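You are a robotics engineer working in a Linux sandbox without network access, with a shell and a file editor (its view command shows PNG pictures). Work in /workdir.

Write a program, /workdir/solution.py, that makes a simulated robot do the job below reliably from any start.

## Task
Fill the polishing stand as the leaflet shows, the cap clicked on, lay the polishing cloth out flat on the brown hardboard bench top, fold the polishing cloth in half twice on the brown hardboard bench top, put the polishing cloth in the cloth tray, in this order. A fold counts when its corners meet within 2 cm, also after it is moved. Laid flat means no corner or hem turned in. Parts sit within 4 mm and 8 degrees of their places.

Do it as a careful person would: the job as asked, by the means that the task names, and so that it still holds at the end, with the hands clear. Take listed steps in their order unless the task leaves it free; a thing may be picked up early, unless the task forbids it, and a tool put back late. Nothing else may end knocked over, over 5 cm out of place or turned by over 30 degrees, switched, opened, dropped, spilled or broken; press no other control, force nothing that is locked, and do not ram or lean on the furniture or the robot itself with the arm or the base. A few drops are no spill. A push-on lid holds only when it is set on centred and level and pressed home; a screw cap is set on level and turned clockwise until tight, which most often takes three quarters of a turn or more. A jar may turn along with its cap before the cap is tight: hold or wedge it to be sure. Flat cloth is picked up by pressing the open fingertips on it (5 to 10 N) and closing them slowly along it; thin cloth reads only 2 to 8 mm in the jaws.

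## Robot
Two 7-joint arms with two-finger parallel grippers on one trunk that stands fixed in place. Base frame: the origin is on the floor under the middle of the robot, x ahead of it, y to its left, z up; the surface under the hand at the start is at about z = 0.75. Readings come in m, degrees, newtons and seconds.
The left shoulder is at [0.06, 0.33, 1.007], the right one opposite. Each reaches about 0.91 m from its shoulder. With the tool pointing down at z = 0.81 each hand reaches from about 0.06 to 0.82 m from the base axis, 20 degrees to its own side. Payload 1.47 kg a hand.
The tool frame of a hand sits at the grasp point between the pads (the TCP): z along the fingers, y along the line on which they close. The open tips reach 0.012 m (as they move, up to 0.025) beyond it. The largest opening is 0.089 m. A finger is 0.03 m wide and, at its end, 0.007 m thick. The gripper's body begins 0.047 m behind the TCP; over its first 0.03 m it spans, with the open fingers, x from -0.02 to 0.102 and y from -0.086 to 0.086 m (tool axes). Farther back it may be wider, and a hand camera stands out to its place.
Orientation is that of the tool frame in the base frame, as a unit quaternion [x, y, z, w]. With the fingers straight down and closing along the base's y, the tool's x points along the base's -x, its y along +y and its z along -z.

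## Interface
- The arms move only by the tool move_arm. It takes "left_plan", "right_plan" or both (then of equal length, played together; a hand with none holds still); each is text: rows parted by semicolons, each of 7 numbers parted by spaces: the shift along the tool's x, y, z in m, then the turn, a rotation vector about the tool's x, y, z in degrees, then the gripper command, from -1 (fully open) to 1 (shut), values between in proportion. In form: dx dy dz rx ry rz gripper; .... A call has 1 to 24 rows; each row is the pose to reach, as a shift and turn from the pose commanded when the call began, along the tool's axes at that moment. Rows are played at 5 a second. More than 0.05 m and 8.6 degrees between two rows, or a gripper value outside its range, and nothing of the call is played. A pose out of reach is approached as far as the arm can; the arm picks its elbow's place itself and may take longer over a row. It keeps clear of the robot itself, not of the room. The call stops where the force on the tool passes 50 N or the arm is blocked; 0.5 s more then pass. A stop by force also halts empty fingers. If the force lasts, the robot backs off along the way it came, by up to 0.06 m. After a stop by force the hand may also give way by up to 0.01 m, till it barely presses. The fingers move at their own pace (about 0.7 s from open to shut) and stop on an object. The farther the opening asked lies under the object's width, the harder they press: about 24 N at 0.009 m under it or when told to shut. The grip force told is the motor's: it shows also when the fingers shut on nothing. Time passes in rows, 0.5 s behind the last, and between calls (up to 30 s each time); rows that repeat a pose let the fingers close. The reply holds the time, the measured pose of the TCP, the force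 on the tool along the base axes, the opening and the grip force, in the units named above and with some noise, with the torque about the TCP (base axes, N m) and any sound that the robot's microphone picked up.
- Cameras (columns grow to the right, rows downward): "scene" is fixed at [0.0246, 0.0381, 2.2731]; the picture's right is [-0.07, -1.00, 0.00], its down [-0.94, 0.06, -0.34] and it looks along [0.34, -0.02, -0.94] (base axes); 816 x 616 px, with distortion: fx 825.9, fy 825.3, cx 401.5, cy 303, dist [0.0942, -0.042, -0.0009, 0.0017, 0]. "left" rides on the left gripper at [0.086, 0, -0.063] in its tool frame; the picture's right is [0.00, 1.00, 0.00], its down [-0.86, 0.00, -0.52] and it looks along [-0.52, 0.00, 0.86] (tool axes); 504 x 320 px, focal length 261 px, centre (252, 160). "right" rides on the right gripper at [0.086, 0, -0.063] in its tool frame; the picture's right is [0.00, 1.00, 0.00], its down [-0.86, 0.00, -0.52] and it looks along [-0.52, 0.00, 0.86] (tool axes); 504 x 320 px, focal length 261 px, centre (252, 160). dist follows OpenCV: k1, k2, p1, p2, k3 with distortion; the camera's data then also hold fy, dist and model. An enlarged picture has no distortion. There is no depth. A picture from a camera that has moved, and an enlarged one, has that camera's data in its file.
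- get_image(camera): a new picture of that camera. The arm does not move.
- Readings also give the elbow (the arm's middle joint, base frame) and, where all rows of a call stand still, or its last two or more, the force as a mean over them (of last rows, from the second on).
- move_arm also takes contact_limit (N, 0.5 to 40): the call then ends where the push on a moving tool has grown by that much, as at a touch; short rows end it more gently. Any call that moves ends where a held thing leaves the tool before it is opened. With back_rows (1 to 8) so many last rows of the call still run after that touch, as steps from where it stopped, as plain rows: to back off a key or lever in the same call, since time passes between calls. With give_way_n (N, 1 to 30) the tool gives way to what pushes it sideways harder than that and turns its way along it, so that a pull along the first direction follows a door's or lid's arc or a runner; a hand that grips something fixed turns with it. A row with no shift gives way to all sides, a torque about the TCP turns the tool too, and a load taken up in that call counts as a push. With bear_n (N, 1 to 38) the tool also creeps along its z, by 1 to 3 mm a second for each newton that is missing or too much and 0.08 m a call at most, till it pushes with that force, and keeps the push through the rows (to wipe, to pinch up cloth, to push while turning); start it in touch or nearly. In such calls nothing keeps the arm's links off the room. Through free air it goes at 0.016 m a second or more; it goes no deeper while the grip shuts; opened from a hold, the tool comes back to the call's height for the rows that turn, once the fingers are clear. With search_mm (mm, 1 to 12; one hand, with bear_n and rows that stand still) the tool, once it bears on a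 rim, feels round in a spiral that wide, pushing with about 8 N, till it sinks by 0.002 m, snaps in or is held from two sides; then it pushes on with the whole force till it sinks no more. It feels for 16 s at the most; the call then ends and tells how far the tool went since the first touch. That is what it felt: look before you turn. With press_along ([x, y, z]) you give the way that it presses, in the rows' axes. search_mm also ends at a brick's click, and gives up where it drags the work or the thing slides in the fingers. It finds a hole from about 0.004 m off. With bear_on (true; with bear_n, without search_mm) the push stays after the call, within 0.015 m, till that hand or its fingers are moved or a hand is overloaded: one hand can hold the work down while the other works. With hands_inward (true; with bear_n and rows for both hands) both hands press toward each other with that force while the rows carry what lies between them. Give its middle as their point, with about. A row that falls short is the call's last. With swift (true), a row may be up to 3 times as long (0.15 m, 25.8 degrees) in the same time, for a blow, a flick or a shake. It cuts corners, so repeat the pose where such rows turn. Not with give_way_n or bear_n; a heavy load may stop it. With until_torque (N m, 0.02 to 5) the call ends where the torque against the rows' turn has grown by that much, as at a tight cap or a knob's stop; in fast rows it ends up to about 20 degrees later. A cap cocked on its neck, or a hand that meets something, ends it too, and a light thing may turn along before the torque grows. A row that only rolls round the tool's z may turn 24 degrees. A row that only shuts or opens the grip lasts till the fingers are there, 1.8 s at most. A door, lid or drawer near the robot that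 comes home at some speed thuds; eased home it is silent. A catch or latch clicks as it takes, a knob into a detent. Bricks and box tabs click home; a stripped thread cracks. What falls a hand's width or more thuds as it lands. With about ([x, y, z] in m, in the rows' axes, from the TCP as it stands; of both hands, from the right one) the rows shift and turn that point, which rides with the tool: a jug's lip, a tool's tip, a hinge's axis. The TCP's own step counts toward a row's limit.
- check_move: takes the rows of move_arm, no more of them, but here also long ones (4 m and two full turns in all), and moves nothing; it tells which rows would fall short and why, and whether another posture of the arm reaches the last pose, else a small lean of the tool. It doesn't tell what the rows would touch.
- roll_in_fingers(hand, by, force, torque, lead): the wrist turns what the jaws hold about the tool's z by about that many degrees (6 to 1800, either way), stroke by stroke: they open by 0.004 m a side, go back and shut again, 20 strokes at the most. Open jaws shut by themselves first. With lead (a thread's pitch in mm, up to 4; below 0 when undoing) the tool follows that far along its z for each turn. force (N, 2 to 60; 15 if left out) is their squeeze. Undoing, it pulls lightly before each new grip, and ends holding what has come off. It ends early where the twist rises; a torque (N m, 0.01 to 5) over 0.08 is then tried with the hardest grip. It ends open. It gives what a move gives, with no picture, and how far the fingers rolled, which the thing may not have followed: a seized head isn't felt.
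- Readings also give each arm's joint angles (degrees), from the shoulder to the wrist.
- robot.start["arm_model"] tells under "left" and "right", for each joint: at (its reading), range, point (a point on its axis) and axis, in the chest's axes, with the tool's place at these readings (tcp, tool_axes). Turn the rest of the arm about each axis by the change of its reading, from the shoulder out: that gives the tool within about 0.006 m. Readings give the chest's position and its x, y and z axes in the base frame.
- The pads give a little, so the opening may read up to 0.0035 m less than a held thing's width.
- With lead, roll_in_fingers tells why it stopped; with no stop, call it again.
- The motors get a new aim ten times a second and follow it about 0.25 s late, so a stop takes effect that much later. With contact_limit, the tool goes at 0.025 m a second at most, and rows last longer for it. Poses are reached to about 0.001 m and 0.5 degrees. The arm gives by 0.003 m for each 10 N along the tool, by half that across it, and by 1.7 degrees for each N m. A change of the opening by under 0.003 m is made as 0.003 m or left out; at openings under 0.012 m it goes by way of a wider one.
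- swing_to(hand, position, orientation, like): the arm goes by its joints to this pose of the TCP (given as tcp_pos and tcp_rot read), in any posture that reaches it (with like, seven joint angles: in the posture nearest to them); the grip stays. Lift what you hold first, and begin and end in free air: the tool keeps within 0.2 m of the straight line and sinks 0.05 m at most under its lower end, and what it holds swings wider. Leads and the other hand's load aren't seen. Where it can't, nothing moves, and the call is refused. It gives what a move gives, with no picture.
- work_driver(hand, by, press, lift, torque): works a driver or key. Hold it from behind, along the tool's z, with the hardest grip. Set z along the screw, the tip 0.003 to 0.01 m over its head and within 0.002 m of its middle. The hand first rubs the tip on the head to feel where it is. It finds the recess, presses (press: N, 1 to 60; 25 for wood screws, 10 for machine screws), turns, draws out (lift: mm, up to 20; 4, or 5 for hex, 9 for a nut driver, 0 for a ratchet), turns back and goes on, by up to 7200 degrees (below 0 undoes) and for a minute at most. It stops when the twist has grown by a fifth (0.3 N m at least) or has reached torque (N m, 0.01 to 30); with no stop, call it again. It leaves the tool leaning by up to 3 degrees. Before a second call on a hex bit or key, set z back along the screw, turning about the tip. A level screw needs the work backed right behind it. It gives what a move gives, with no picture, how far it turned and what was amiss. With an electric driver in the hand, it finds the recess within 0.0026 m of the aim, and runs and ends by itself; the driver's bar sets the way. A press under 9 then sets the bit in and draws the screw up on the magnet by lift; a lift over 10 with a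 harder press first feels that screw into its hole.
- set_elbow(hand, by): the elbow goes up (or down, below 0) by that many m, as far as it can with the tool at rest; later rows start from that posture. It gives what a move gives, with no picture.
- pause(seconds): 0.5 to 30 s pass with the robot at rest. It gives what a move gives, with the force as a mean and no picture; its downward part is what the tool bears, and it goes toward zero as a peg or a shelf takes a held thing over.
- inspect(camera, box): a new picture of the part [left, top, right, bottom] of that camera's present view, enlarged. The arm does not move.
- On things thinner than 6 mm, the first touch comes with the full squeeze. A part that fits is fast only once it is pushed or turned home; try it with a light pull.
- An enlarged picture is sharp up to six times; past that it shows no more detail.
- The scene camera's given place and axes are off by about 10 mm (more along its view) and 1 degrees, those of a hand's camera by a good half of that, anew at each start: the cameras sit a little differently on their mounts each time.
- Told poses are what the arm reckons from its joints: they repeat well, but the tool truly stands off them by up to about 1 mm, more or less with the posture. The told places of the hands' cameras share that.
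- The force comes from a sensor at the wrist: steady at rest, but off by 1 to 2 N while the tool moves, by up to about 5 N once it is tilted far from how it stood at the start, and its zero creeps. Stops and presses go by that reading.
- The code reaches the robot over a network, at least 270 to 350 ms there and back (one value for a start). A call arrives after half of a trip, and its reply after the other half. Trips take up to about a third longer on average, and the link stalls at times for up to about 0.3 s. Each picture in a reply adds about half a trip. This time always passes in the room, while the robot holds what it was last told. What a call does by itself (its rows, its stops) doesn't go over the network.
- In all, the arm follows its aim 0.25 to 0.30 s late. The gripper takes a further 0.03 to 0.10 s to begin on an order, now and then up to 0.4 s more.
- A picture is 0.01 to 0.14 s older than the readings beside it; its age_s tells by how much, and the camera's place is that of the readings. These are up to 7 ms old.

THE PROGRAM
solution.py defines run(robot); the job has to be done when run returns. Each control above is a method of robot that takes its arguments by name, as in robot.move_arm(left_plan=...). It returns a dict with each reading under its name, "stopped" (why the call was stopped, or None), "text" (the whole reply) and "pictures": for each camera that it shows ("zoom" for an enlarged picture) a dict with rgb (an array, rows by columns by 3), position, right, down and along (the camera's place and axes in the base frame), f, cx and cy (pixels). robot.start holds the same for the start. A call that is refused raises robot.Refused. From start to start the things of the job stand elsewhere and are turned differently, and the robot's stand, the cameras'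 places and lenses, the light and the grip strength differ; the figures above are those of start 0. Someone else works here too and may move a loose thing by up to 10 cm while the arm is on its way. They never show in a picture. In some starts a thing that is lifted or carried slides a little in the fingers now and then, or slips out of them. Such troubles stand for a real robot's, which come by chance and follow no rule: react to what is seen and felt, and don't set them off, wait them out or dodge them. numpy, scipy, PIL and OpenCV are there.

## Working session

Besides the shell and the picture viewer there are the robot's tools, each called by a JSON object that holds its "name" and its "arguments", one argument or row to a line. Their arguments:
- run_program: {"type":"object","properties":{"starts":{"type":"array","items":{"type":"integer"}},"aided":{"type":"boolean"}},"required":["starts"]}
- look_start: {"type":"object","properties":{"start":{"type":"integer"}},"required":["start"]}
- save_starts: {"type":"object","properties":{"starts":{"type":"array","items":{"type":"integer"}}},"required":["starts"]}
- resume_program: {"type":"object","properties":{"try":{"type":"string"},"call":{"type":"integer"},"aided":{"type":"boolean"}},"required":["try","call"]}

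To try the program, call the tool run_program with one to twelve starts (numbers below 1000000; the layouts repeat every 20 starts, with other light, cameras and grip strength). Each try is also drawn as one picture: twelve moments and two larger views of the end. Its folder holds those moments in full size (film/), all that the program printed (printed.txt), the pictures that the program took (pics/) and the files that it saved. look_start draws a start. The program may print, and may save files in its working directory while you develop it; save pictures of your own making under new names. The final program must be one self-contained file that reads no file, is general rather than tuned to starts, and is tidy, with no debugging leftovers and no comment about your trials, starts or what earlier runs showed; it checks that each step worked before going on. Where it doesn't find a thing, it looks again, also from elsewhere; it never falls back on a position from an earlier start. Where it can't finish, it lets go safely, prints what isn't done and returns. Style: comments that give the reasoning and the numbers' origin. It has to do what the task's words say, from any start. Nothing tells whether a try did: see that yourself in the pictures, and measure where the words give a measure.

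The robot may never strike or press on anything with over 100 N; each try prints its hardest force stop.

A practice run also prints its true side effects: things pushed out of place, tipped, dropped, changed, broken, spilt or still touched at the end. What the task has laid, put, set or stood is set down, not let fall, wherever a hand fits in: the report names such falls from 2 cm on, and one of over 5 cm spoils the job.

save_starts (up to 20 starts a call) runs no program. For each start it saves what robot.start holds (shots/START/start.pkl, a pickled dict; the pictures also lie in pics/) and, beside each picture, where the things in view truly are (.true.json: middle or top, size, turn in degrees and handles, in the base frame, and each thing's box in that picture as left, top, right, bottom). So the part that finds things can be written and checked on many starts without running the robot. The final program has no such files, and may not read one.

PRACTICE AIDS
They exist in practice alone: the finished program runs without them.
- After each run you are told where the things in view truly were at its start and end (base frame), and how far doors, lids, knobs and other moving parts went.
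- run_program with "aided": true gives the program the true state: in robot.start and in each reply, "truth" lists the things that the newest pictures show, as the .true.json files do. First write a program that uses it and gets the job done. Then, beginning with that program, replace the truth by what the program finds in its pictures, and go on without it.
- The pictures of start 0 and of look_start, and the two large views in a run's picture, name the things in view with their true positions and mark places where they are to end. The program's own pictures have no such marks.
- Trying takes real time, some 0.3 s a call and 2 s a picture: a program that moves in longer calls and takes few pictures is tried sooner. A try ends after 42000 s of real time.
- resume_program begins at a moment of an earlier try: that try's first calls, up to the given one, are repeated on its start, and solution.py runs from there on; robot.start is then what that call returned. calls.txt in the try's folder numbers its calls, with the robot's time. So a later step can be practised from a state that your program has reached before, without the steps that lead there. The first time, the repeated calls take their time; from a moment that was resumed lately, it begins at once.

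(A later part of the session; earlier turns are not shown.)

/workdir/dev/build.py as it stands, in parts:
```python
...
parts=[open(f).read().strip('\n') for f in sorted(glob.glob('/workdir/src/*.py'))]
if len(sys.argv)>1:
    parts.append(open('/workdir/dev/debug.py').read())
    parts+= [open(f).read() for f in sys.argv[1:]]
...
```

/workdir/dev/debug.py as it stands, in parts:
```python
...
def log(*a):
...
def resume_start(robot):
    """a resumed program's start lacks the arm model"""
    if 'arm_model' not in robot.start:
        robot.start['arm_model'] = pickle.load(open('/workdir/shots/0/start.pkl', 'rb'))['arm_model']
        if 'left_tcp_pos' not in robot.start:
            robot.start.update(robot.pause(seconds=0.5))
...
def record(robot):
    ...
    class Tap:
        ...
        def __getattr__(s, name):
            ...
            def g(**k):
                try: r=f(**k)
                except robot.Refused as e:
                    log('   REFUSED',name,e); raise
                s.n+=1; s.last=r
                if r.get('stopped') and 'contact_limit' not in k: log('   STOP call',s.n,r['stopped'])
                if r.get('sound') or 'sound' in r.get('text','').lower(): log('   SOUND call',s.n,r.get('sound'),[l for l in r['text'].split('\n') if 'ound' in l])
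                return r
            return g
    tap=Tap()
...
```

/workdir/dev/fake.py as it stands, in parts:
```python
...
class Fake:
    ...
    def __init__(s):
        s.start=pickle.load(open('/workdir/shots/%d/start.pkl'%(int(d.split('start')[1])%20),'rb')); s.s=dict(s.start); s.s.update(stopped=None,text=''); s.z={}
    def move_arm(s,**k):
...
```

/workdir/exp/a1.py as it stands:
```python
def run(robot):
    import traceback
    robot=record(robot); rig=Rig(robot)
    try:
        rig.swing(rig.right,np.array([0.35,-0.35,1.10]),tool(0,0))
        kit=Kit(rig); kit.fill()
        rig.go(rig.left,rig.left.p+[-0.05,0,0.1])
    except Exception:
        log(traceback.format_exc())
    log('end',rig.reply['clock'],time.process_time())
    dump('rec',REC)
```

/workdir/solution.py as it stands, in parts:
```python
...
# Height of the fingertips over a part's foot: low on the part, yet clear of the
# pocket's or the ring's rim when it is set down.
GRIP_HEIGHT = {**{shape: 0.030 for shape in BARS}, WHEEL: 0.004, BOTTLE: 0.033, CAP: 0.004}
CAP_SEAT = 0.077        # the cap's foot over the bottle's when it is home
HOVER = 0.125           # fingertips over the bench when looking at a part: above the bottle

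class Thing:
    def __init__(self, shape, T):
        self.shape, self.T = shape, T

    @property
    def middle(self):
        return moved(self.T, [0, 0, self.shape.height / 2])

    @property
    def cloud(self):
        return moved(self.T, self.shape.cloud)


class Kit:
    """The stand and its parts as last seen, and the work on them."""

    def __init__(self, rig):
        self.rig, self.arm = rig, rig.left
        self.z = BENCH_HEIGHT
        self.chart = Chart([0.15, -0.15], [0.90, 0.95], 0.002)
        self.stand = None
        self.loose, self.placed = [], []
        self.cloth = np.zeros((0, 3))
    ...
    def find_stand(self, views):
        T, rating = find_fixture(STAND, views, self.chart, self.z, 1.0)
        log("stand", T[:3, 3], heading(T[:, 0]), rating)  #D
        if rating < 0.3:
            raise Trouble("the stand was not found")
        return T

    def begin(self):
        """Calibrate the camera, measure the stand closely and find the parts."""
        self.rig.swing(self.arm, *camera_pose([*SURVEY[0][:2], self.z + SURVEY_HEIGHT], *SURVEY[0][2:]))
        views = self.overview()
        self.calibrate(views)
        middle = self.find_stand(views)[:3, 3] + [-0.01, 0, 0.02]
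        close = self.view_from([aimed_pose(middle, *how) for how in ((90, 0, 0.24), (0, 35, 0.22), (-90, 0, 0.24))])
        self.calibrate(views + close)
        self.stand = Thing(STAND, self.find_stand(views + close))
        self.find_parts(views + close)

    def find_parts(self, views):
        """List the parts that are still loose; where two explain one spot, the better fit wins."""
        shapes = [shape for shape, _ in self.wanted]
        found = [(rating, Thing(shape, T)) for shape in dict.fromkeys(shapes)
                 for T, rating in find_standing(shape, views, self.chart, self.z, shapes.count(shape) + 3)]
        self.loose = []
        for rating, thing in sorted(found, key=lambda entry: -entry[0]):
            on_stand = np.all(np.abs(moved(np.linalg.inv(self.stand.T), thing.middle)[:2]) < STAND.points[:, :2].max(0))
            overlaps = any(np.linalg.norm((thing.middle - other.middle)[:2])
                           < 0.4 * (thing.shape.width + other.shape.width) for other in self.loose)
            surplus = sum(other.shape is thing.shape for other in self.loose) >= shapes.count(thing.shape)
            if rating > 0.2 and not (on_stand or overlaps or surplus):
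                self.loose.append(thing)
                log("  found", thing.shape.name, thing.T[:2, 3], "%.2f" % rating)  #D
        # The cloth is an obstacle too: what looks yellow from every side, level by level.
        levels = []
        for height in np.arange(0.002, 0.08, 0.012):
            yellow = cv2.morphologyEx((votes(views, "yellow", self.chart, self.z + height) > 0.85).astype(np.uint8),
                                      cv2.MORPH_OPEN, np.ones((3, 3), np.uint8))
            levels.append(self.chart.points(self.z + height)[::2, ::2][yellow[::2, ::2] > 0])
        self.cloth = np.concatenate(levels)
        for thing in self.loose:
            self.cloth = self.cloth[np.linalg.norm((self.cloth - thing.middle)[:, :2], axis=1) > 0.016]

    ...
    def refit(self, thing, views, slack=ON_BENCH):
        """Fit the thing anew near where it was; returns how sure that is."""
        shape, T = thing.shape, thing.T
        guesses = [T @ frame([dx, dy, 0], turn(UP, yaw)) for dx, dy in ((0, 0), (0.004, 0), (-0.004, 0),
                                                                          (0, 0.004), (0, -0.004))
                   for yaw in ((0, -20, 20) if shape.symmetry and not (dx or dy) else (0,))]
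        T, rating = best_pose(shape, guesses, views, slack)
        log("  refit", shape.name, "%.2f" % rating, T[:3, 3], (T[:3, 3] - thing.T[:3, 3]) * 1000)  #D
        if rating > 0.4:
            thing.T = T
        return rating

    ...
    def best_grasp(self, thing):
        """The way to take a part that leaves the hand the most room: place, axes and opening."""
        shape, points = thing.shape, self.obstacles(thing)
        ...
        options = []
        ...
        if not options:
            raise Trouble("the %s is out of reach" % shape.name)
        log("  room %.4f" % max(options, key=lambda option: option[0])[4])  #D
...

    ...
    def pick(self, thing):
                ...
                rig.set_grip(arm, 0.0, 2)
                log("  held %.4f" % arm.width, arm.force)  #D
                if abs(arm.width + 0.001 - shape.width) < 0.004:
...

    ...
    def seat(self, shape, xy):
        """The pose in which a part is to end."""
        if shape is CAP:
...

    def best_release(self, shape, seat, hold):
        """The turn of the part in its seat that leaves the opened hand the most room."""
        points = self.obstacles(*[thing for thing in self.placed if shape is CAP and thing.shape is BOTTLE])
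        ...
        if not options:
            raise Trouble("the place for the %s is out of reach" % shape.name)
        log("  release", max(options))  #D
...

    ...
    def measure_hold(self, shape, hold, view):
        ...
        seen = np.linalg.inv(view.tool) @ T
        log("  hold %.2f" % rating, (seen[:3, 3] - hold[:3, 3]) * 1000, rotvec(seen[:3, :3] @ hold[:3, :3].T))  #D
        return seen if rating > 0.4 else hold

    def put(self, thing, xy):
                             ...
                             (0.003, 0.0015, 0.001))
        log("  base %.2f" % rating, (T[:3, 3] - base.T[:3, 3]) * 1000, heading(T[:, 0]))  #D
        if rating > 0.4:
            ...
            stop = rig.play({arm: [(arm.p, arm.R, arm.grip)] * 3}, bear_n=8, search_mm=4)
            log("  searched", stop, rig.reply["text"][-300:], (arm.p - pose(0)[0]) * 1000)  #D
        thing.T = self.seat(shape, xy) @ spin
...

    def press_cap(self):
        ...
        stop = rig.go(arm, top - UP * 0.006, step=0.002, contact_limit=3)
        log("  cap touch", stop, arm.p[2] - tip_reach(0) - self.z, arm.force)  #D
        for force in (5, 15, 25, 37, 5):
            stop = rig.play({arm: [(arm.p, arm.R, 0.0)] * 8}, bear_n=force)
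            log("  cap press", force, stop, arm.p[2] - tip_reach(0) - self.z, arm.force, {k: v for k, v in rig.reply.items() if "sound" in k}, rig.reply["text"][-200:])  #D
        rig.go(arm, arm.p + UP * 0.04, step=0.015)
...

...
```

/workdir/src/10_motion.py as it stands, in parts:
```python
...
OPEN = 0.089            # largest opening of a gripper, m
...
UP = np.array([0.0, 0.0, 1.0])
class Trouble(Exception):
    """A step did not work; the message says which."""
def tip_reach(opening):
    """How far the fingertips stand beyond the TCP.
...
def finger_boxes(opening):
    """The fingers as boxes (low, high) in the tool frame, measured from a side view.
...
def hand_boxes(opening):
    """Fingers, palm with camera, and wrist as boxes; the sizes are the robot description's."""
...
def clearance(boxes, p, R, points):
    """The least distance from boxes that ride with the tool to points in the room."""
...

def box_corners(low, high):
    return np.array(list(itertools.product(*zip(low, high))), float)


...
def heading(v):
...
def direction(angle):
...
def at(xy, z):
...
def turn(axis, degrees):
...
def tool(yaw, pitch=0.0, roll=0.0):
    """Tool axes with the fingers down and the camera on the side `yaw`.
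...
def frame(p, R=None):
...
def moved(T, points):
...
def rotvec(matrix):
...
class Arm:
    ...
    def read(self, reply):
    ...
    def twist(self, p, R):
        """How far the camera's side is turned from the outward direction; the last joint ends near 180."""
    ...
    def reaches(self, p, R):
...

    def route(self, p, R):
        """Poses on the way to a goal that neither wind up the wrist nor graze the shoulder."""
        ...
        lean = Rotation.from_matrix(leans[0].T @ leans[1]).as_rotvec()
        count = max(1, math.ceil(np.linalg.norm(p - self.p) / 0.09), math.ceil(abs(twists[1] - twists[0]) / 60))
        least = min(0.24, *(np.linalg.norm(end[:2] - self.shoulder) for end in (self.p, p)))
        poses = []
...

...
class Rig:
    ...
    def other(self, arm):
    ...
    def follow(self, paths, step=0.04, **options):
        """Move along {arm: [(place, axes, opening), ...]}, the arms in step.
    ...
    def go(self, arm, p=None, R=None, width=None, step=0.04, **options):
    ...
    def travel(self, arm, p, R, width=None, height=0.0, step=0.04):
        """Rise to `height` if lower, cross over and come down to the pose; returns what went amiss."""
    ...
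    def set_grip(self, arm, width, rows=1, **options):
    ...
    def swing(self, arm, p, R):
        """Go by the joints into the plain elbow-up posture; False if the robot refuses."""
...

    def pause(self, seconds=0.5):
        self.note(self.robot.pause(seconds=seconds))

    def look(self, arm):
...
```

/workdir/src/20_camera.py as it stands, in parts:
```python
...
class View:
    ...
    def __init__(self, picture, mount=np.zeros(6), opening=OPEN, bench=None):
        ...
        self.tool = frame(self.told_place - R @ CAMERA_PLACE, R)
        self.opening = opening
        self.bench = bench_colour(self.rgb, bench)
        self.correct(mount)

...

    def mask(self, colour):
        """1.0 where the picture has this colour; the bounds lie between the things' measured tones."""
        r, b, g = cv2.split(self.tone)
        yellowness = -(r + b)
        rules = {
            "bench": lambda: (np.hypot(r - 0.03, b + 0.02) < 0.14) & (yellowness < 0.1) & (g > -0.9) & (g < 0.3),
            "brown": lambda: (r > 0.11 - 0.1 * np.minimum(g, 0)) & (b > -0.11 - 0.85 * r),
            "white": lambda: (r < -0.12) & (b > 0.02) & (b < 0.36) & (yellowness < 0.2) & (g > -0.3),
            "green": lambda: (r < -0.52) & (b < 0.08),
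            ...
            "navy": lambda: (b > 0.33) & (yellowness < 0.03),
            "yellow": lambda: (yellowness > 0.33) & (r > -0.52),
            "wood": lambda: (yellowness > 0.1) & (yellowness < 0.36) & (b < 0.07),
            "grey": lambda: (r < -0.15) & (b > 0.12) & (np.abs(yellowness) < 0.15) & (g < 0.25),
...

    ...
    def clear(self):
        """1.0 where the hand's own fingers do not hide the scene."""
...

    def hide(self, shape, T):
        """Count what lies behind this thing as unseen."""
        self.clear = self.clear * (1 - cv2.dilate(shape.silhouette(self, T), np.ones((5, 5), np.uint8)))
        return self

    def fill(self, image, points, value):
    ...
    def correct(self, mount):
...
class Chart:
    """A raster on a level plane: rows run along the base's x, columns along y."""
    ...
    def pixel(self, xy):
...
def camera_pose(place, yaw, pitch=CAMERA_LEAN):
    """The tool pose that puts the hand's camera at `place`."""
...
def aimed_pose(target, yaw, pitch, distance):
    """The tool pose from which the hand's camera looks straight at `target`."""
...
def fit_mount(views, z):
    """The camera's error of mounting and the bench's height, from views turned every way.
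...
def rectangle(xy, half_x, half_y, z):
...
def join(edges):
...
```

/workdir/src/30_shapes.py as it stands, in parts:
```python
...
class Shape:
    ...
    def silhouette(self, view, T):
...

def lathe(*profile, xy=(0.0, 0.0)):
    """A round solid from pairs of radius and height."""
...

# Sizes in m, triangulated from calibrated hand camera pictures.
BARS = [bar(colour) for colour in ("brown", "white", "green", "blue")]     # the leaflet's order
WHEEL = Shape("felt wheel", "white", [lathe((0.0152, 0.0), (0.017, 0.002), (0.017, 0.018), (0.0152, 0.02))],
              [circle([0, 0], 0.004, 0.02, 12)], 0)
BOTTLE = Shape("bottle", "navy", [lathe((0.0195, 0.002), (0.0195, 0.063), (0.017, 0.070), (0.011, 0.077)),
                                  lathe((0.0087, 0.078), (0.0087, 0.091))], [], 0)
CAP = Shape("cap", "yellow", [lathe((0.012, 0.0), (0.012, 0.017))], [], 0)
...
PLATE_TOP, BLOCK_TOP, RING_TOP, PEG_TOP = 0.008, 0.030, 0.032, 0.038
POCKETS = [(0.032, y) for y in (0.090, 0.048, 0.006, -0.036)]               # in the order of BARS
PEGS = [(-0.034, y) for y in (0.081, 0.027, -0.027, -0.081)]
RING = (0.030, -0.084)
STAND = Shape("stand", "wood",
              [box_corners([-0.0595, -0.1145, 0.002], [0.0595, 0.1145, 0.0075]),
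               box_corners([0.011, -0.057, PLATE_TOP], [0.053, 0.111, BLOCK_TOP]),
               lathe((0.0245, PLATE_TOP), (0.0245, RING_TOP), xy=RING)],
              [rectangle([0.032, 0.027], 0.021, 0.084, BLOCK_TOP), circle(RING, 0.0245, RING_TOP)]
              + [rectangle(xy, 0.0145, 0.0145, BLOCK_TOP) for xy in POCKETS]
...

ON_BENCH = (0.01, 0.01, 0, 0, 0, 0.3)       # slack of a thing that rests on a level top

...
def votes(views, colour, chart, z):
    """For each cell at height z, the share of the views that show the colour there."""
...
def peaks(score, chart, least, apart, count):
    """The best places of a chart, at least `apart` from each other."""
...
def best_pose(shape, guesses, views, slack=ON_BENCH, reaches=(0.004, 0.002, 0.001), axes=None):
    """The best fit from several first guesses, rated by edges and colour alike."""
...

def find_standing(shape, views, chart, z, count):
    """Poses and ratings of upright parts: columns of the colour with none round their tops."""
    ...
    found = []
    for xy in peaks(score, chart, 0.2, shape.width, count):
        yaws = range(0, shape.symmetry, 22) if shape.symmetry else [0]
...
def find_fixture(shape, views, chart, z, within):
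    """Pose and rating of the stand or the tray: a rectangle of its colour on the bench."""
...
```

```bash
cd /workdir && python3 - <<'EOF'
s=open('src/20_camera.py').read()
s=s.replace('''            "yellow": lambda: (yellowness > 0.33) & (r > -0.52),
''','''            "yellow": lambda: np.maximum((yellowness > 0.33) & (r > np.interp(g, [-0.3, 0], [-0.3, -0.42])), pale),
''').replace('''        yellowness = -(r + b)
''','''        yellowness = -(r + b)
        # In full sun red and green clip, and yellow shows only as a lack of blue.
        lit = self.rgb[..., :2].min(axis=2).astype(np.float32)
        pale = (lit > 240) * np.clip((lit - self.rgb[..., 2] - 12) / 30, 0, 1)
''').replace('''    def mask(self, colour):
        """1.0 where the picture has this colour; the bounds lie between the things' measured tones."""
''','''    def mask(self, colour):
        if colour not in self.masks:
            self.masks[colour] = self.classify(colour)
        return self.masks[colour]

    def classify(self, colour):
        """1.0 where the picture has this colour; the bounds lie between the things' measured tones."""
''').replace('''        self.opening = opening
''','''        self.opening, self.masks = opening, {}
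''').replace('''    def hide(self, shape, T):
        """Count what lies behind this thing as unseen."""
        self.clear = self.clear * (1 - cv2.dilate(shape.silhouette(self, T), np.ones((5, 5), np.uint8)))
        return self
''','''    def without(self, things):
        """A copy in which all that these things cover counts as unseen."""
        view = copy.copy(self)
        view.clear = self.clear.copy()
        for thing in things:
            if np.all((moved(thing.T, thing.shape.points) - self.place) @ self.axes[:, 2] > 0.01):
                view.clear *= 1 - cv2.dilate(thing.shape.silhouette(self, thing.T), np.ones((3, 3), np.uint8))
        return view
''')
open('src/20_camera.py','w').write(s)

s=open('src/30_shapes.py').read()
s=s.replace('''def lathe(''','''class Thing:
    """A shape and where it was last seen."""

    def __init__(self, shape, T):
        self.shape, self.T = shape, T

    @property
    def middle(self):
        return moved(self.T, [0, 0, self.shape.height / 2])

    @property
    def cloud(self):
        return moved(self.T, self.shape.cloud)


def lathe(''')
s=s.replace('''def find_standing(shape, views, chart, z, count):''','''def find_standing(shape, views, chart, z, within, count):''')
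s=s.replace('''    for xy in peaks(score, chart, 0.2, shape.width, count):''','''    for xy in peaks(score * within, chart, 0.15, shape.width, count):''')
s=s.replace("(0.01, 0.01, 0, 0, 0, 0.3)","(0.01, 0.01, 0, 0, 0, 0.3)")
open('src/30_shapes.py','w').write(s)

s=open('src/10_motion.py').read()
s=s.replace('''def box_corners(low, high):''','''def lowest(boxes, p, R):
    """The height of the lowest corner of boxes that ride with the tool."""
    return p[2] + min(np.minimum(R[2] * low, R[2] * high).sum() for low, high in boxes)


def box_corners(low, high):''')
s=s.replace('''    def pause(self''','''    def unwind(self, arm):
        """Rows let the elbow wander; once it is far round, swing back to the plain posture up high."""
        if abs(arm.joints[2]) > 75 or abs(arm.joints[4]) > 120:
            xy = arm.shoulder + [0.36, 0.0]
            self.go(arm, at(arm.p, 1.08))
            self.go(arm, at(xy, 1.08))
            self.swing(arm, at(xy, 1.09), tool(0))

    def pause(self''')
open('src/10_motion.py','w').write(s)
EOF
cat > src/40_kit.py <<'EOF'
# ----------------------------------------------------------------------------
# Filling the stand
# ----------------------------------------------------------------------------

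BENCH_HEIGHT = 0.75     # "about", says the description; calibration refines it
# Camera x, y, yaw and pitch for looking over the left arm's side of the bench. The
# yaws are spread widely, which is what shows up an error in the camera's mounting.
SURVEY = [(0.42, 0.10, -60, 25), (0.50, 0.20, -95, 10), (0.56, 0.20, -15, 38), (0.47, 0.38, 0, 27),
          (0.54, 0.58, 25, 38), (0.50, 0.62, 95, 10), (0.40, 0.70, 65, 28)]
SURVEY_HEIGHT = 0.42    # keeps the whole hand above the leaflet, which is 0.265 m tall
HOVER = 0.15            # the TCP over the bench when looking at a part: the tips clear the capped bottle
# Height of the fingertips over a part's foot: low on the part, yet clear of the
# pocket's or the ring's rim when it is set down.
GRIP_HEIGHT = {**dict.fromkeys(BARS, 0.030), WHEEL: 0.004, BOTTLE: 0.033, CAP: 0.004}
CAP_SEAT = 0.0775       # the cap's foot over the bottle's when it is home
# How far a part goes down from the first touch of its seat.
DEPTH = {**dict.fromkeys(BARS, BLOCK_TOP - PLATE_TOP), WHEEL: PEG_TOP - PLATE_TOP,
         BOTTLE: RING_TOP - PLATE_TOP, CAP: BOTTLE.height - CAP_SEAT}
LEAFLET = list(zip(BARS, POCKETS)) + [(WHEEL, xy) for xy in PEGS] + [(BOTTLE, RING), (CAP, RING)]
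RELEASE = 0.009         # how much wider than a part the fingers open to let it go


class Kit:
    """The stand and its parts as last seen, and the work on them."""

    def __init__(self, rig):
        self.rig, self.arm = rig, rig.left
        self.z = BENCH_HEIGHT
        self.chart = Chart([0.15, -0.15], [0.95, 0.95], 0.002)
        self.stand, self.top = None, None
        self.loose, self.placed = [], []
        self.cloth = np.zeros((0, 3))
        self.wanted = list(LEAFLET)

    # Looking

    def view_from(self, poses):
        views = []
        for p, R in poses:
            self.rig.travel(self.arm, p, R, OPEN, self.z + HOVER + 0.01)
            views.append(self.rig.look(self.arm))
        return views

    def overview(self, turned=0):
        return self.view_from([camera_pose([x, y, self.z + SURVEY_HEIGHT], yaw + turned, pitch)
                               for x, y, yaw, pitch in SURVEY])

    def calibrate(self, views):
        mount, z, agreed = fit_mount(views, BENCH_HEIGHT)
        log("calibrate", mount, z, agreed)  #D
        if agreed >= 30:
            self.arm.mount, self.z = mount, z
        for view in views:
            view.correct(self.arm.mount)

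    def find_stand(self, views):
        T, rating = find_fixture(STAND, [view.without(self.placed) for view in views], self.chart, self.z, 1.0)
        log("stand", T[:3, 3], heading(T[:, 0]), rating)  #D
        if rating < 0.3:
            raise Trouble("the stand was not found")
        if self.stand is None:
            self.stand = Thing(STAND, T)
        self.move_stand(T)

    def move_stand(self, T):
        for thing in self.placed:
            thing.T = T @ np.linalg.inv(self.stand.T) @ thing.T
        self.stand.T = T

    def close_views(self):
        middle = self.stand.T[:3, 3] + [-0.01, 0, 0.02]
        return self.view_from([aimed_pose(middle, *how) for how in ((90, 0, 0.25), (0, 35, 0.25), (-90, 0, 0.25))])

    def begin(self):
        """Calibrate the camera, measure the stand closely and find the parts."""
        self.rig.swing(self.arm, *camera_pose([*SURVEY[0][:2], self.z + SURVEY_HEIGHT], *SURVEY[0][2:]))
        views = self.overview()
        self.calibrate(views)
        self.find_stand(views)
        views += self.close_views()
        self.calibrate(views)
        self.find_stand(views)
        # Parts are looked for on the bench only, and not among the leaflet's drawings.
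        bench = cv2.morphologyEx((votes(views, "bench", self.chart, self.z) > 0.6).astype(np.uint8),
                                 cv2.MORPH_OPEN, np.ones((9, 9), np.uint8))
        self.top = cv2.fillConvexPoly(np.zeros_like(bench), cv2.convexHull(cv2.findNonZero(bench)), 1)
        x, y = np.moveaxis(self.chart.points(0)[..., :2] - self.stand.T[:2, 3], -1, 0)
        self.top[(x > 0.13) & (np.abs(y + 0.04) < 0.24)] = 0
        self.find_parts(views)

    def find_parts(self, views):
        """List the parts that are still loose; where two explain one spot, the better fit wins."""
        shapes = [shape for shape, _ in self.wanted]
        within = cv2.fillConvexPoly(self.top.copy(), self.chart.pixel(moved(
            self.stand.T, rectangle([0, 0], 0.065, 0.12, 0))).round().astype(np.int32), 0)
        found = [(rating, Thing(shape, T)) for shape in dict.fromkeys(shapes)
                 for T, rating in find_standing(shape, views, self.chart, self.z, within, 10 if shape is CAP else 7)]
        self.loose = []
        for rating, thing in sorted(found, key=lambda entry: -entry[0]):
            overlaps = any(np.linalg.norm((thing.middle - other.middle)[:2])
                           < 0.4 * (thing.shape.width + other.shape.width) for other in self.loose)
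            surplus = sum(other.shape is thing.shape for other in self.loose) >= shapes.count(thing.shape)
            if rating > 0.2 and not (overlaps or surplus):
                self.loose.append(thing)
                log("  found", thing.shape.name, thing.T[:2, 3], "%.2f" % rating)  #D
        # The cloth is an obstacle too: what looks yellow from most sides, level by level.
        levels = []
        for height in np.arange(0.002, 0.08, 0.006):
            yellow = (votes(views, "yellow", self.chart, self.z + height) > 0.7) * within
            yellow = cv2.morphologyEx(yellow, cv2.MORPH_OPEN, np.ones((3, 3), np.uint8))
            levels.append(self.chart.points(self.z + height + 0.003)[::2, ::2][yellow[::2, ::2] > 0])
        self.cloth = np.concatenate(levels)
        for thing in self.loose:
            if thing.shape in (CAP, WHEEL):
                self.cloth = self.cloth[np.linalg.norm((self.cloth - thing.middle)[:, :2], axis=1)
                                        > thing.shape.width / 2 + 0.003]

    def obstacles(self, near, *without):
        """Points within 0.25 m of a place on all that the hand must not touch."""
        # The leaflet stands at least 0.08 m behind the stand's middle and leans back 1 in 2.
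        y, z = np.mgrid[-0.32:0.26:0.02, 0:0.27:0.01].reshape(2, -1)
        leaflet = self.stand.T[:3, 3] + np.c_[0.08 + z / 2, y, z]
        things = [thing.cloud for thing in [self.stand] + self.loose + self.placed if thing not in without]
        points = np.concatenate(things + [self.cloth, leaflet])
        return points if near is None else points[np.linalg.norm((points - near)[:, :2], axis=1) < 0.25]

    def screened(self, view, thing):
        """The view without the parts that stand before the thing."""
        distance = np.linalg.norm(thing.middle - view.place)
        return view.without([other for other in self.loose + self.placed if other is not thing
                             and np.linalg.norm(other.middle - view.place) < distance])

    def refit(self, thing, views, slack=ON_BENCH):
        """Fit the thing anew near where it was; returns how sure that is."""
        guesses = [thing.T @ frame([x, y, 0]) for x, y in ((0, 0), (0.004, 0), (-0.004, 0), (0, 0.004), (0, -0.004))]
        if thing.shape.symmetry:
            guesses += [thing.T @ frame([0, 0, 0], turn(UP, yaw)) for yaw in (-20, 20)]
        T, rating = best_pose(thing.shape, guesses, [self.screened(view, thing) for view in views], slack)
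        log("  refit", thing.shape.name, "%.2f" % rating, T[:3, 3], (T[:3, 3] - thing.T[:3, 3]) * 1000)  #D
        if rating > 0.4:
            thing.T = T
        return rating

    # Picking up

    def best_grasp(self, thing):
        """The tool's pose in an upright part's frame, and the opening, that leave the most room.

        The plain grasp is square and central. Leaning, shifting aside or gripping
        higher cost a little, and are taken where reach or neighbours call for them.
        """
        shape, points = thing.shape, self.obstacles(thing.middle, thing)
        options = []
        for yaw, pitch in itertools.product(range(0, 360, shape.symmetry or 15), (0, 15, -15, 30)):
            R = tool(yaw, pitch)
            tip = UP * (GRIP_HEIGHT[shape] + 0.01 + 0.016 * abs(math.sin(math.radians(pitch)))) + 0.01 * R[:, 2]
            for shift, rise, play in itertools.product((0, 0.007, -0.007), (0, 0.012) if shape.height > 0.05 else (0,),
                                                       (0.020, 0.012)):
                cost = 2e-4 * abs(pitch) + 0.4 * abs(shift) + 0.2 * rise - 0.15 * play
                grasp = frame(tip - tip_reach(shape.width) * R[:, 2] + at(direction(yaw) * shift, rise), R)
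                T = thing.T @ grasp
                options.append((cost + 2e-5 * abs(self.arm.twist(T[:3, 3], T[:3, :3])), grasp, shape.width + play))
        best, chosen = -1.0, None
        for cost, grasp, opening in sorted(options, key=lambda option: option[0]):
            if 0.012 - cost <= best:
                break
            p, R = (thing.T @ grasp)[:3, 3], (thing.T @ grasp)[:3, :3]
            room = clearance(hand_boxes(opening) + finger_boxes(shape.width)[:4], p, R, points)
            if min(room, 0.012) - cost > best and self.arm.reaches(p, R) and self.arm.reaches(at(p, self.z + HOVER), R):
                best, chosen = min(room, 0.012) - cost, (grasp, opening)
        if chosen is None:
            raise Trouble("the %s is out of reach" % shape.name)
        log("  grasp merit %.4f" % best, chosen[0][:3, 3] * 1000, chosen[0][:3, 2], chosen[1])  #D
        return chosen

    def hover(self, thing):
        """Look at a part from above its grasp, and from the sides if in doubt; False if it is not there."""
        views = []
        grasp, opening = self.best_grasp(thing)
        T = thing.T @ grasp
        p = at(T[:3, 3], self.z + HOVER)
        for aside in (0, 70, -70):
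            R = turn(UP, aside) @ T[:3, :3]
            if self.arm.reaches(p, R):
                self.rig.travel(self.arm, p, R, max(opening, 0.055), p[2])
                views.append(self.rig.look(self.arm))
                rating = self.refit(thing, views)
                if rating > 0.65 or rating < 0.1:
                    break
        return bool(views) and rating > 0.4

    def take(self, thing, grasp, opening, slack=ON_BENCH):
        """Go down over a part and grip it; returns its pose in the tool frame, or None."""
        rig, arm, shape = self.rig, self.arm, thing.shape
        T = thing.T @ grasp
        p, R = T[:3, 3], T[:3, :3]
        rig.travel(arm, at(p, self.z + HOVER), R, opening, self.z + HOVER)
        # With the fingertips 12 mm over it, a last look: it may have been moved meanwhile.
        over = thing.cloud[:, 2].max() + 0.012 - lowest(finger_boxes(opening), p, R)
        stop = rig.go(arm, p + UP * over, R, step=0.01)
        if not stop and self.refit(thing, [rig.look(arm)], slack) > 0.3:
            T = thing.T @ grasp
            p, R = T[:3, 3], T[:3, :3]
            rig.follow({arm: [(at(p, arm.p[2]), R, None), (p, R, None)]}, 0.005, contact_limit=4)
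            log("  down", (arm.p - p) * 1000)  #D
            if arm.p[2] < p[2] + 0.003:
                rig.set_grip(arm, 0.0, 2)
                log("  held %.4f" % arm.width, arm.force)  #D
                if self.holds(shape):
                    # The pads centre the part between them and turn a bar square to themselves.
                    hold = np.linalg.inv(arm.pose) @ thing.T
                    hold = frame([0, -moved(hold, [0, 0, shape.height / 2])[1], 0]) @ hold
                    hold[:3, :3] = grasp[:3, :3].T
                    return hold
                rig.set_grip(arm, opening)
        rig.go(arm, at(arm.p, self.z + HOVER), step=0.02)
        return None

    def holds(self, shape):
        return abs(self.arm.width + 0.0005 - shape.width) < 0.004

    # Setting down

    def seat(self, shape, xy):
        """The pose in which a part is to end."""
        if shape is CAP:
            return self.placed[-1].T @ frame([0, 0, CAP_SEAT])
        return self.stand.T @ frame(at(xy, PLATE_TOP))

    def best_release(self, thing, seat, hold):
        """The turn of the part in its seat that leaves the opened hand the most room."""
        shape = thing.shape
        points = self.obstacles(seat[:3, 3], thing, *(self.placed[-1:] if shape is CAP else []))
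        points = points[points[:, 2] > seat[2, 3] + 0.001]
        options = []
        for yaw in range(0, 360, shape.symmetry or 15):
            spin = frame([0, 0, 0], turn(UP, yaw))
            T = seat @ spin @ np.linalg.inv(hold)
            p, R = T[:3, 3], T[:3, :3]
            if self.arm.reaches(p, R) and self.arm.reaches(p + 0.05 * UP, R):
                room = clearance(hand_boxes(shape.width + RELEASE), p, R, points)
                options.append((min(room, 0.006) - 1e-5 * abs(self.arm.twist(p, R)), spin))
        if not options:
            raise Trouble("the place for the %s is out of reach" % shape.name)
        log("  release %.4f" % max(option[0] for option in options))  #D
        return max(options, key=lambda option: option[0])[1]

    def carry(self, thing, hold, p, R):
        """Bring the held part to a pose, no higher over things than need be; False if it is lost."""
        arm, points = self.arm, self.obstacles(None, thing)
        held = moved(hold, thing.shape.points)
        boxes = hand_boxes(thing.shape.width) + [(held.min(axis=0), held.max(axis=0))]
        way = [(arm.p, arm.R)] + arm.route(p, R, 0.015)
        heights = []
        for place, axes in way:
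            z = self.z + 0.012 - lowest(boxes, at(place, 0.0), axes)
            while z < self.z + 0.2 and clearance(boxes, at(place, z), axes, points) < 0.009:
                z += 0.004
            heights.append(z)
        heights[0], heights[-1] = max(heights[0], arm.p[2] + 0.012), max(heights[-1], p[2])
        # The arm follows late and cuts corners, so it rises two rows early, and by ramps.
        heights = ndimage.maximum_filter1d(heights, 5)
        steps = np.arange(len(way))
        heights = (heights - 0.012 * np.abs(steps - steps[:, None])).max(axis=1)
        rows = [(at(place, z), axes, None) for (place, axes), z in zip(way, heights)]
        for _ in range(3):
            stop = self.rig.follow({arm: rows[:1] + rows + [(p, R, None)]}, 0.02)
            log("  carried", stop, arm.width, arm.p)  #D
            if not stop or not self.holds(thing.shape):
                break
            rows = rows[int(np.argmin([np.linalg.norm((row[0] - arm.p)[:2]) for row in rows])):]
        return self.holds(thing.shape) and np.linalg.norm(arm.p - p) < 0.01

    def measure_hold(self, shape, hold, view, slack):
        """Where a picture shows the part in the fingers; `slack` is in the tool's axes."""
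        guesses = [view.tool @ frame([0, 0, slid]) @ hold for slid in ((0, 0.004, 0.008) if slack[2] else (0,))]
        T, rating = best_pose(shape, guesses, [view], slack, axes=view.tool[:3, :3])
        seen = np.linalg.inv(view.tool) @ T
        log("  hold %.2f" % rating, (moved(seen, [0, 0, 0]) - hold[:3, 3]) * 1000, rotvec(seen[:3, :3] @ hold[:3, :3].T)[1])  #D
        return seen if rating > 0.4 else hold

    def put(self, thing, hold, xy):
        """Carry the held part to its place and set it in; False if it is not there after that."""
        rig, arm, shape = self.rig, self.arm, thing.shape
        # One picture cannot tell a shift across the pads from one along them. While the
        # part stands on the bench only the first is open; later only sliding down is.
        hold = self.measure_hold(shape, hold, rig.look(arm), (0.002, 0.0005, 0, 0, 0, 0))
        spin = self.best_release(thing, self.seat(shape, xy), hold)

        def pose(over):
            T = frame(UP * over) @ self.seat(shape, xy) @ spin @ np.linalg.inv(hold)
            return T[:3, 3], T[:3, :3]

        self.loose.remove(thing)
        if not self.carry(thing, hold, *pose(DEPTH[shape] + 0.014)):
            return False
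        for search in (4, 7, 10):
            view = rig.look(arm)
            hold = self.measure_hold(shape, hold, view, (0.0001, 0.0005, 0.003, 0, 0.01, 0))
            thing.T = view.tool @ hold
            self.sight_seat(view.without([thing]), shape)
            rig.go(arm, *pose(DEPTH[shape] + 0.005), step=0.01)
            rig.go(arm, *pose(-0.005), step=0.003, contact_limit=4)
            log("  inserted over %.4f" % (arm.p[2] - pose(0)[0][2]), arm.force)  #D
            if arm.p[2] - pose(0)[0][2] > 0.005 and self.holds(shape):
                # It stands on the rim: feel round for the way in. The cap needs up to 35 N.
                rig.play({arm: [(arm.p, arm.R, arm.grip)] * 3}, bear_n=36 if shape is CAP else 8, search_mm=search,
                         press_along=[float(x) for x in -arm.R[2]])
                log("  searched", rig.reply["stopped"], rig.reply.get("heard"), (arm.p - pose(0)[0]) * 1000, arm.force)  #D
            if not self.holds(shape) or arm.p[2] - pose(0)[0][2] < 0.005:
                break
            rig.go(arm, *pose(DEPTH[shape] + 0.014), step=0.01)
        else:
            self.set_aside(thing, hold)
            return False
        rig.set_grip(arm, shape.width + RELEASE)
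        rig.go(arm, at(arm.p, max(self.z + HOVER, arm.p[2] + 0.04)), step=0.015)
        thing.T = self.seat(shape, xy) @ spin
        if self.refit(thing, [rig.look(arm)], (0.002, 0.002, 0.001, 0, 0, 0.1)) < 0.3:
            return False
        self.placed.append(thing)
        return True

    def sight_seat(self, view, shape):
        """Measure the stand again, as feeling for a seat may have pushed it; for the cap, the bottle."""
        base = self.placed[-1] if shape is CAP else self.stand
        view = view.without([thing for thing in self.placed if thing is not base and shape is not CAP])
        guesses = [frame([x, y, 0]) @ base.T for x, y in ((0, 0), (0.004, 0), (-0.004, 0), (0, 0.004), (0, -0.004))]
        T, rating = best_pose(base.shape, guesses, [view], (0.002, 0.002, 0, 0, 0, 0.01), (0.003, 0.0015, 0.001))
        log("  base %.2f" % rating, (T[:3, 3] - base.T[:3, 3]) * 1000, heading(T[:, 0]))  #D
        if rating > 0.3 and shape is CAP:
            base.T = T
        elif rating > 0.3:
            self.move_stand(T)

    def set_aside(self, thing, hold):
        raise Trouble("the %s does not go in" % thing.shape.name)

    def press_cap(self):
        rig, arm, cap = self.rig, self.arm, self.placed[-1]
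        top = moved(cap.T, [0, 0, CAP.height]) + UP * tip_reach(0)
        rig.go(arm, at(top, arm.p[2]), tool(heading(arm.R[:, 0])), 0.0)
        rig.go(arm, top + UP * 0.014, step=0.008)
        stop = rig.go(arm, top - UP * 0.006, step=0.002, contact_limit=3)
        log("  cap touch", arm.p[2] - tip_reach(0) - self.z, arm.force)  #D
        for force in (15, 36, 5):
            stop = rig.play({arm: [(arm.p, arm.R, 0.0)] * 6}, bear_n=force)
            log("  cap press", force, stop, arm.p[2] - tip_reach(0) - self.z, arm.force, rig.reply.get("heard"))  #D
        rig.go(arm, arm.p + UP * 0.04, step=0.015)

    def fill(self):
        self.begin()
        while self.wanted:
            shape, xy = self.wanted[0]
            for attempt in range(3):
                log("==", shape.name, attempt, self.rig.reply["clock"])  #D
                self.rig.unwind(self.arm)
                thing = next((thing for thing in self.loose if thing.shape is shape), None)
                if thing and self.hover(thing):
                    hold = self.take(thing, *self.best_grasp(thing))
                    if hold is not None and self.put(thing, hold, xy):
                        break
                self.rig.go(self.arm, at(self.arm.p, self.z + HOVER), step=0.02)
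                self.find_parts(self.overview(15 * (attempt % 3 - 1)))
            else:
                log("GAVE UP", shape.name)  #D
                if shape is BOTTLE or shape is CAP:
                    return
            self.wanted.pop(0)
        self.press_cap()
EOF
python3 - <<'EOF'
s=open('/workdir/src/10_motion.py').read()
s=s.replace("def route(self, p, R):","def route(self, p, R, spacing=0.09):")
s=s.replace("""        count = max(1, math.ceil(np.linalg.norm(p - self.p) / 0.09), math.ceil(abs(twists[1] - twists[0]) / 60))
""","""        # Six degrees of turn count like 0.01 m of way.
        turning = abs(twists[1] - twists[0]) + np.degrees(np.linalg.norm(lean))
        count = max(1, math.ceil(max(np.linalg.norm(p - self.p), turning / 600) / spacing))
""")
open('/workdir/src/10_motion.py','w').write(s)
s=open('/workdir/dev/debug.py').read()
s=s.replace("""                if r.get('stopped') and 'contact_limit' not in k: log('   STOP call',s.n,r['stopped'])
                if r.get('sound') or 'sound' in r.get('text','').lower(): log('   SOUND call',s.n,r.get('sound'),[l for l in r['text'].split('\\n') if 'ound' in l])
""","""                if r.get('stopped') and 'contact_limit' not in k and 'search_mm' not in k: log('   STOP call',s.n,r['stopped'][:110])
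                if 'heard' in r.get('text',''): log('   HEARD call',s.n,r.get('heard'),[l for l in r['text'].split('\\n') if 'heard' in l])
""")
s+='''
START_NO={%s}
def start_no(robot): return START_NO.get(round(robot.start['left_tcp_pos'][0],3))
'''
import pickle
s=s%', '.join('%.3f:%d'%(round(pickle.load(open('/workdir/shots/%d/start.pkl'%k,'rb'))['left_tcp_pos'][0],3),k) for k in range(20)) if s.count('%')==1 else s.replace('START_NO={%s}','START_NO={'+', '.join('%.3f:%d'%(round(pickle.load(open('/workdir/shots/%d/start.pkl'%k,'rb'))['left_tcp_pos'][0],3),k) for k in range(20))+'}')
open('/workdir/dev/debug.py','w').write(s)
EOF
tail -3 dev/debug.py; python3 dev/build.py exp/a1.py && python3 dev/fake.py runs/008_start0 1500
```

```text
START_NO={0.444:0, 0.447:1, 0.398:2, 0.416:3, 0.270:4, 0.382:5, 0.350:6, 0.437:7, 0.367:8, 0.464:9, 0.409:10, 0.387:11, 0.410:12, 0.358:13, 0.358:14, 0.474:15, 0.425:16, 0.451:17, 0.454:18, 0.382:19}
def start_no(robot): return START_NO.get(round(robot.start['left_tcp_pos'][0],3))
und cap [0.3223 0.3311] 0.95
== cap 1 0.0
  grasp merit 0.0149 [ 0.      0.     28.9181] [ 0.  0. -1.] 0.044
  refit cap 1.00 [0.3228 0.3304 0.7504] [ 0.4535 -0.7124  0.    ]
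  grasp merit 0.0149 [ 0.      0.     28.9181] [ 0.  0. -1.] 0.044
  refit cap 0.89 [0.3235 0.3308 0.7504] [0.7694 0.3977 0.    ]
  down [-0.0003  0.0036  0.0042]
  held 0.0240 [0. 0. 0.]
  hold 0.31 [4.0671 0.0936 0.    ] 4.561337408076457e-17
  release 0.0059
  carried None 0.023999819999999995 [0.6134 0.2562 0.893 ]
  hold 0.96 [-0.0215 -0.1305  1.7485] -0.0005766321438896467
  base 0.82 [-0.0171  0.0447  0.    ] -87.69637365744622
  inserted over -0.0050 [0. 0. 0.]
  refit cap 0.28 [0.6096 0.2573 0.837 ] [-3.7573  1.0197  0.4967]
  found cap [0.3223 0.3311] 0.95
== cap 2 0.0
  grasp merit 0.0149 [ 0.      0.     28.9181] [ 0.  0. -1.] 0.044
  refit cap 1.00 [0.3228 0.3304 0.7504] [ 0.4535 -0.7124  0.    ]
  grasp merit 0.0149 [ 0.      0.     28.9181] [ 0.  0. -1.] 0.044
  refit cap 0.89 [0.3235 0.3308 0.7504] [0.7694 0.3977 0.    ]
  down [-0.0042 -0.0015  0.0019]
  held 0.0240 [0. 0. 0.]
  hold 0.31 [4.0666 0.1039 0.    ] 4.561337408076457e-17
  release 0.0059
  carried None 0.023999819999999995 [0.6134 0.2562 0.893 ]
  hold 0.96 [-0.0215 -0.1296  1.7501] -0.0006206013022111596
  base 0.82 [ 0.0252 -0.0213  0.    ] -87.67199020599469
  inserted over -0.0050 [0. 0. 0.]
  refit cap 0.27 [0.6099 0.2572 0.8373] [-3.4985  0.9849  0.7574]
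  found cap [0.3223 0.3311] 0.95
GAVE UP cap
end 0.0 43.024080598
```

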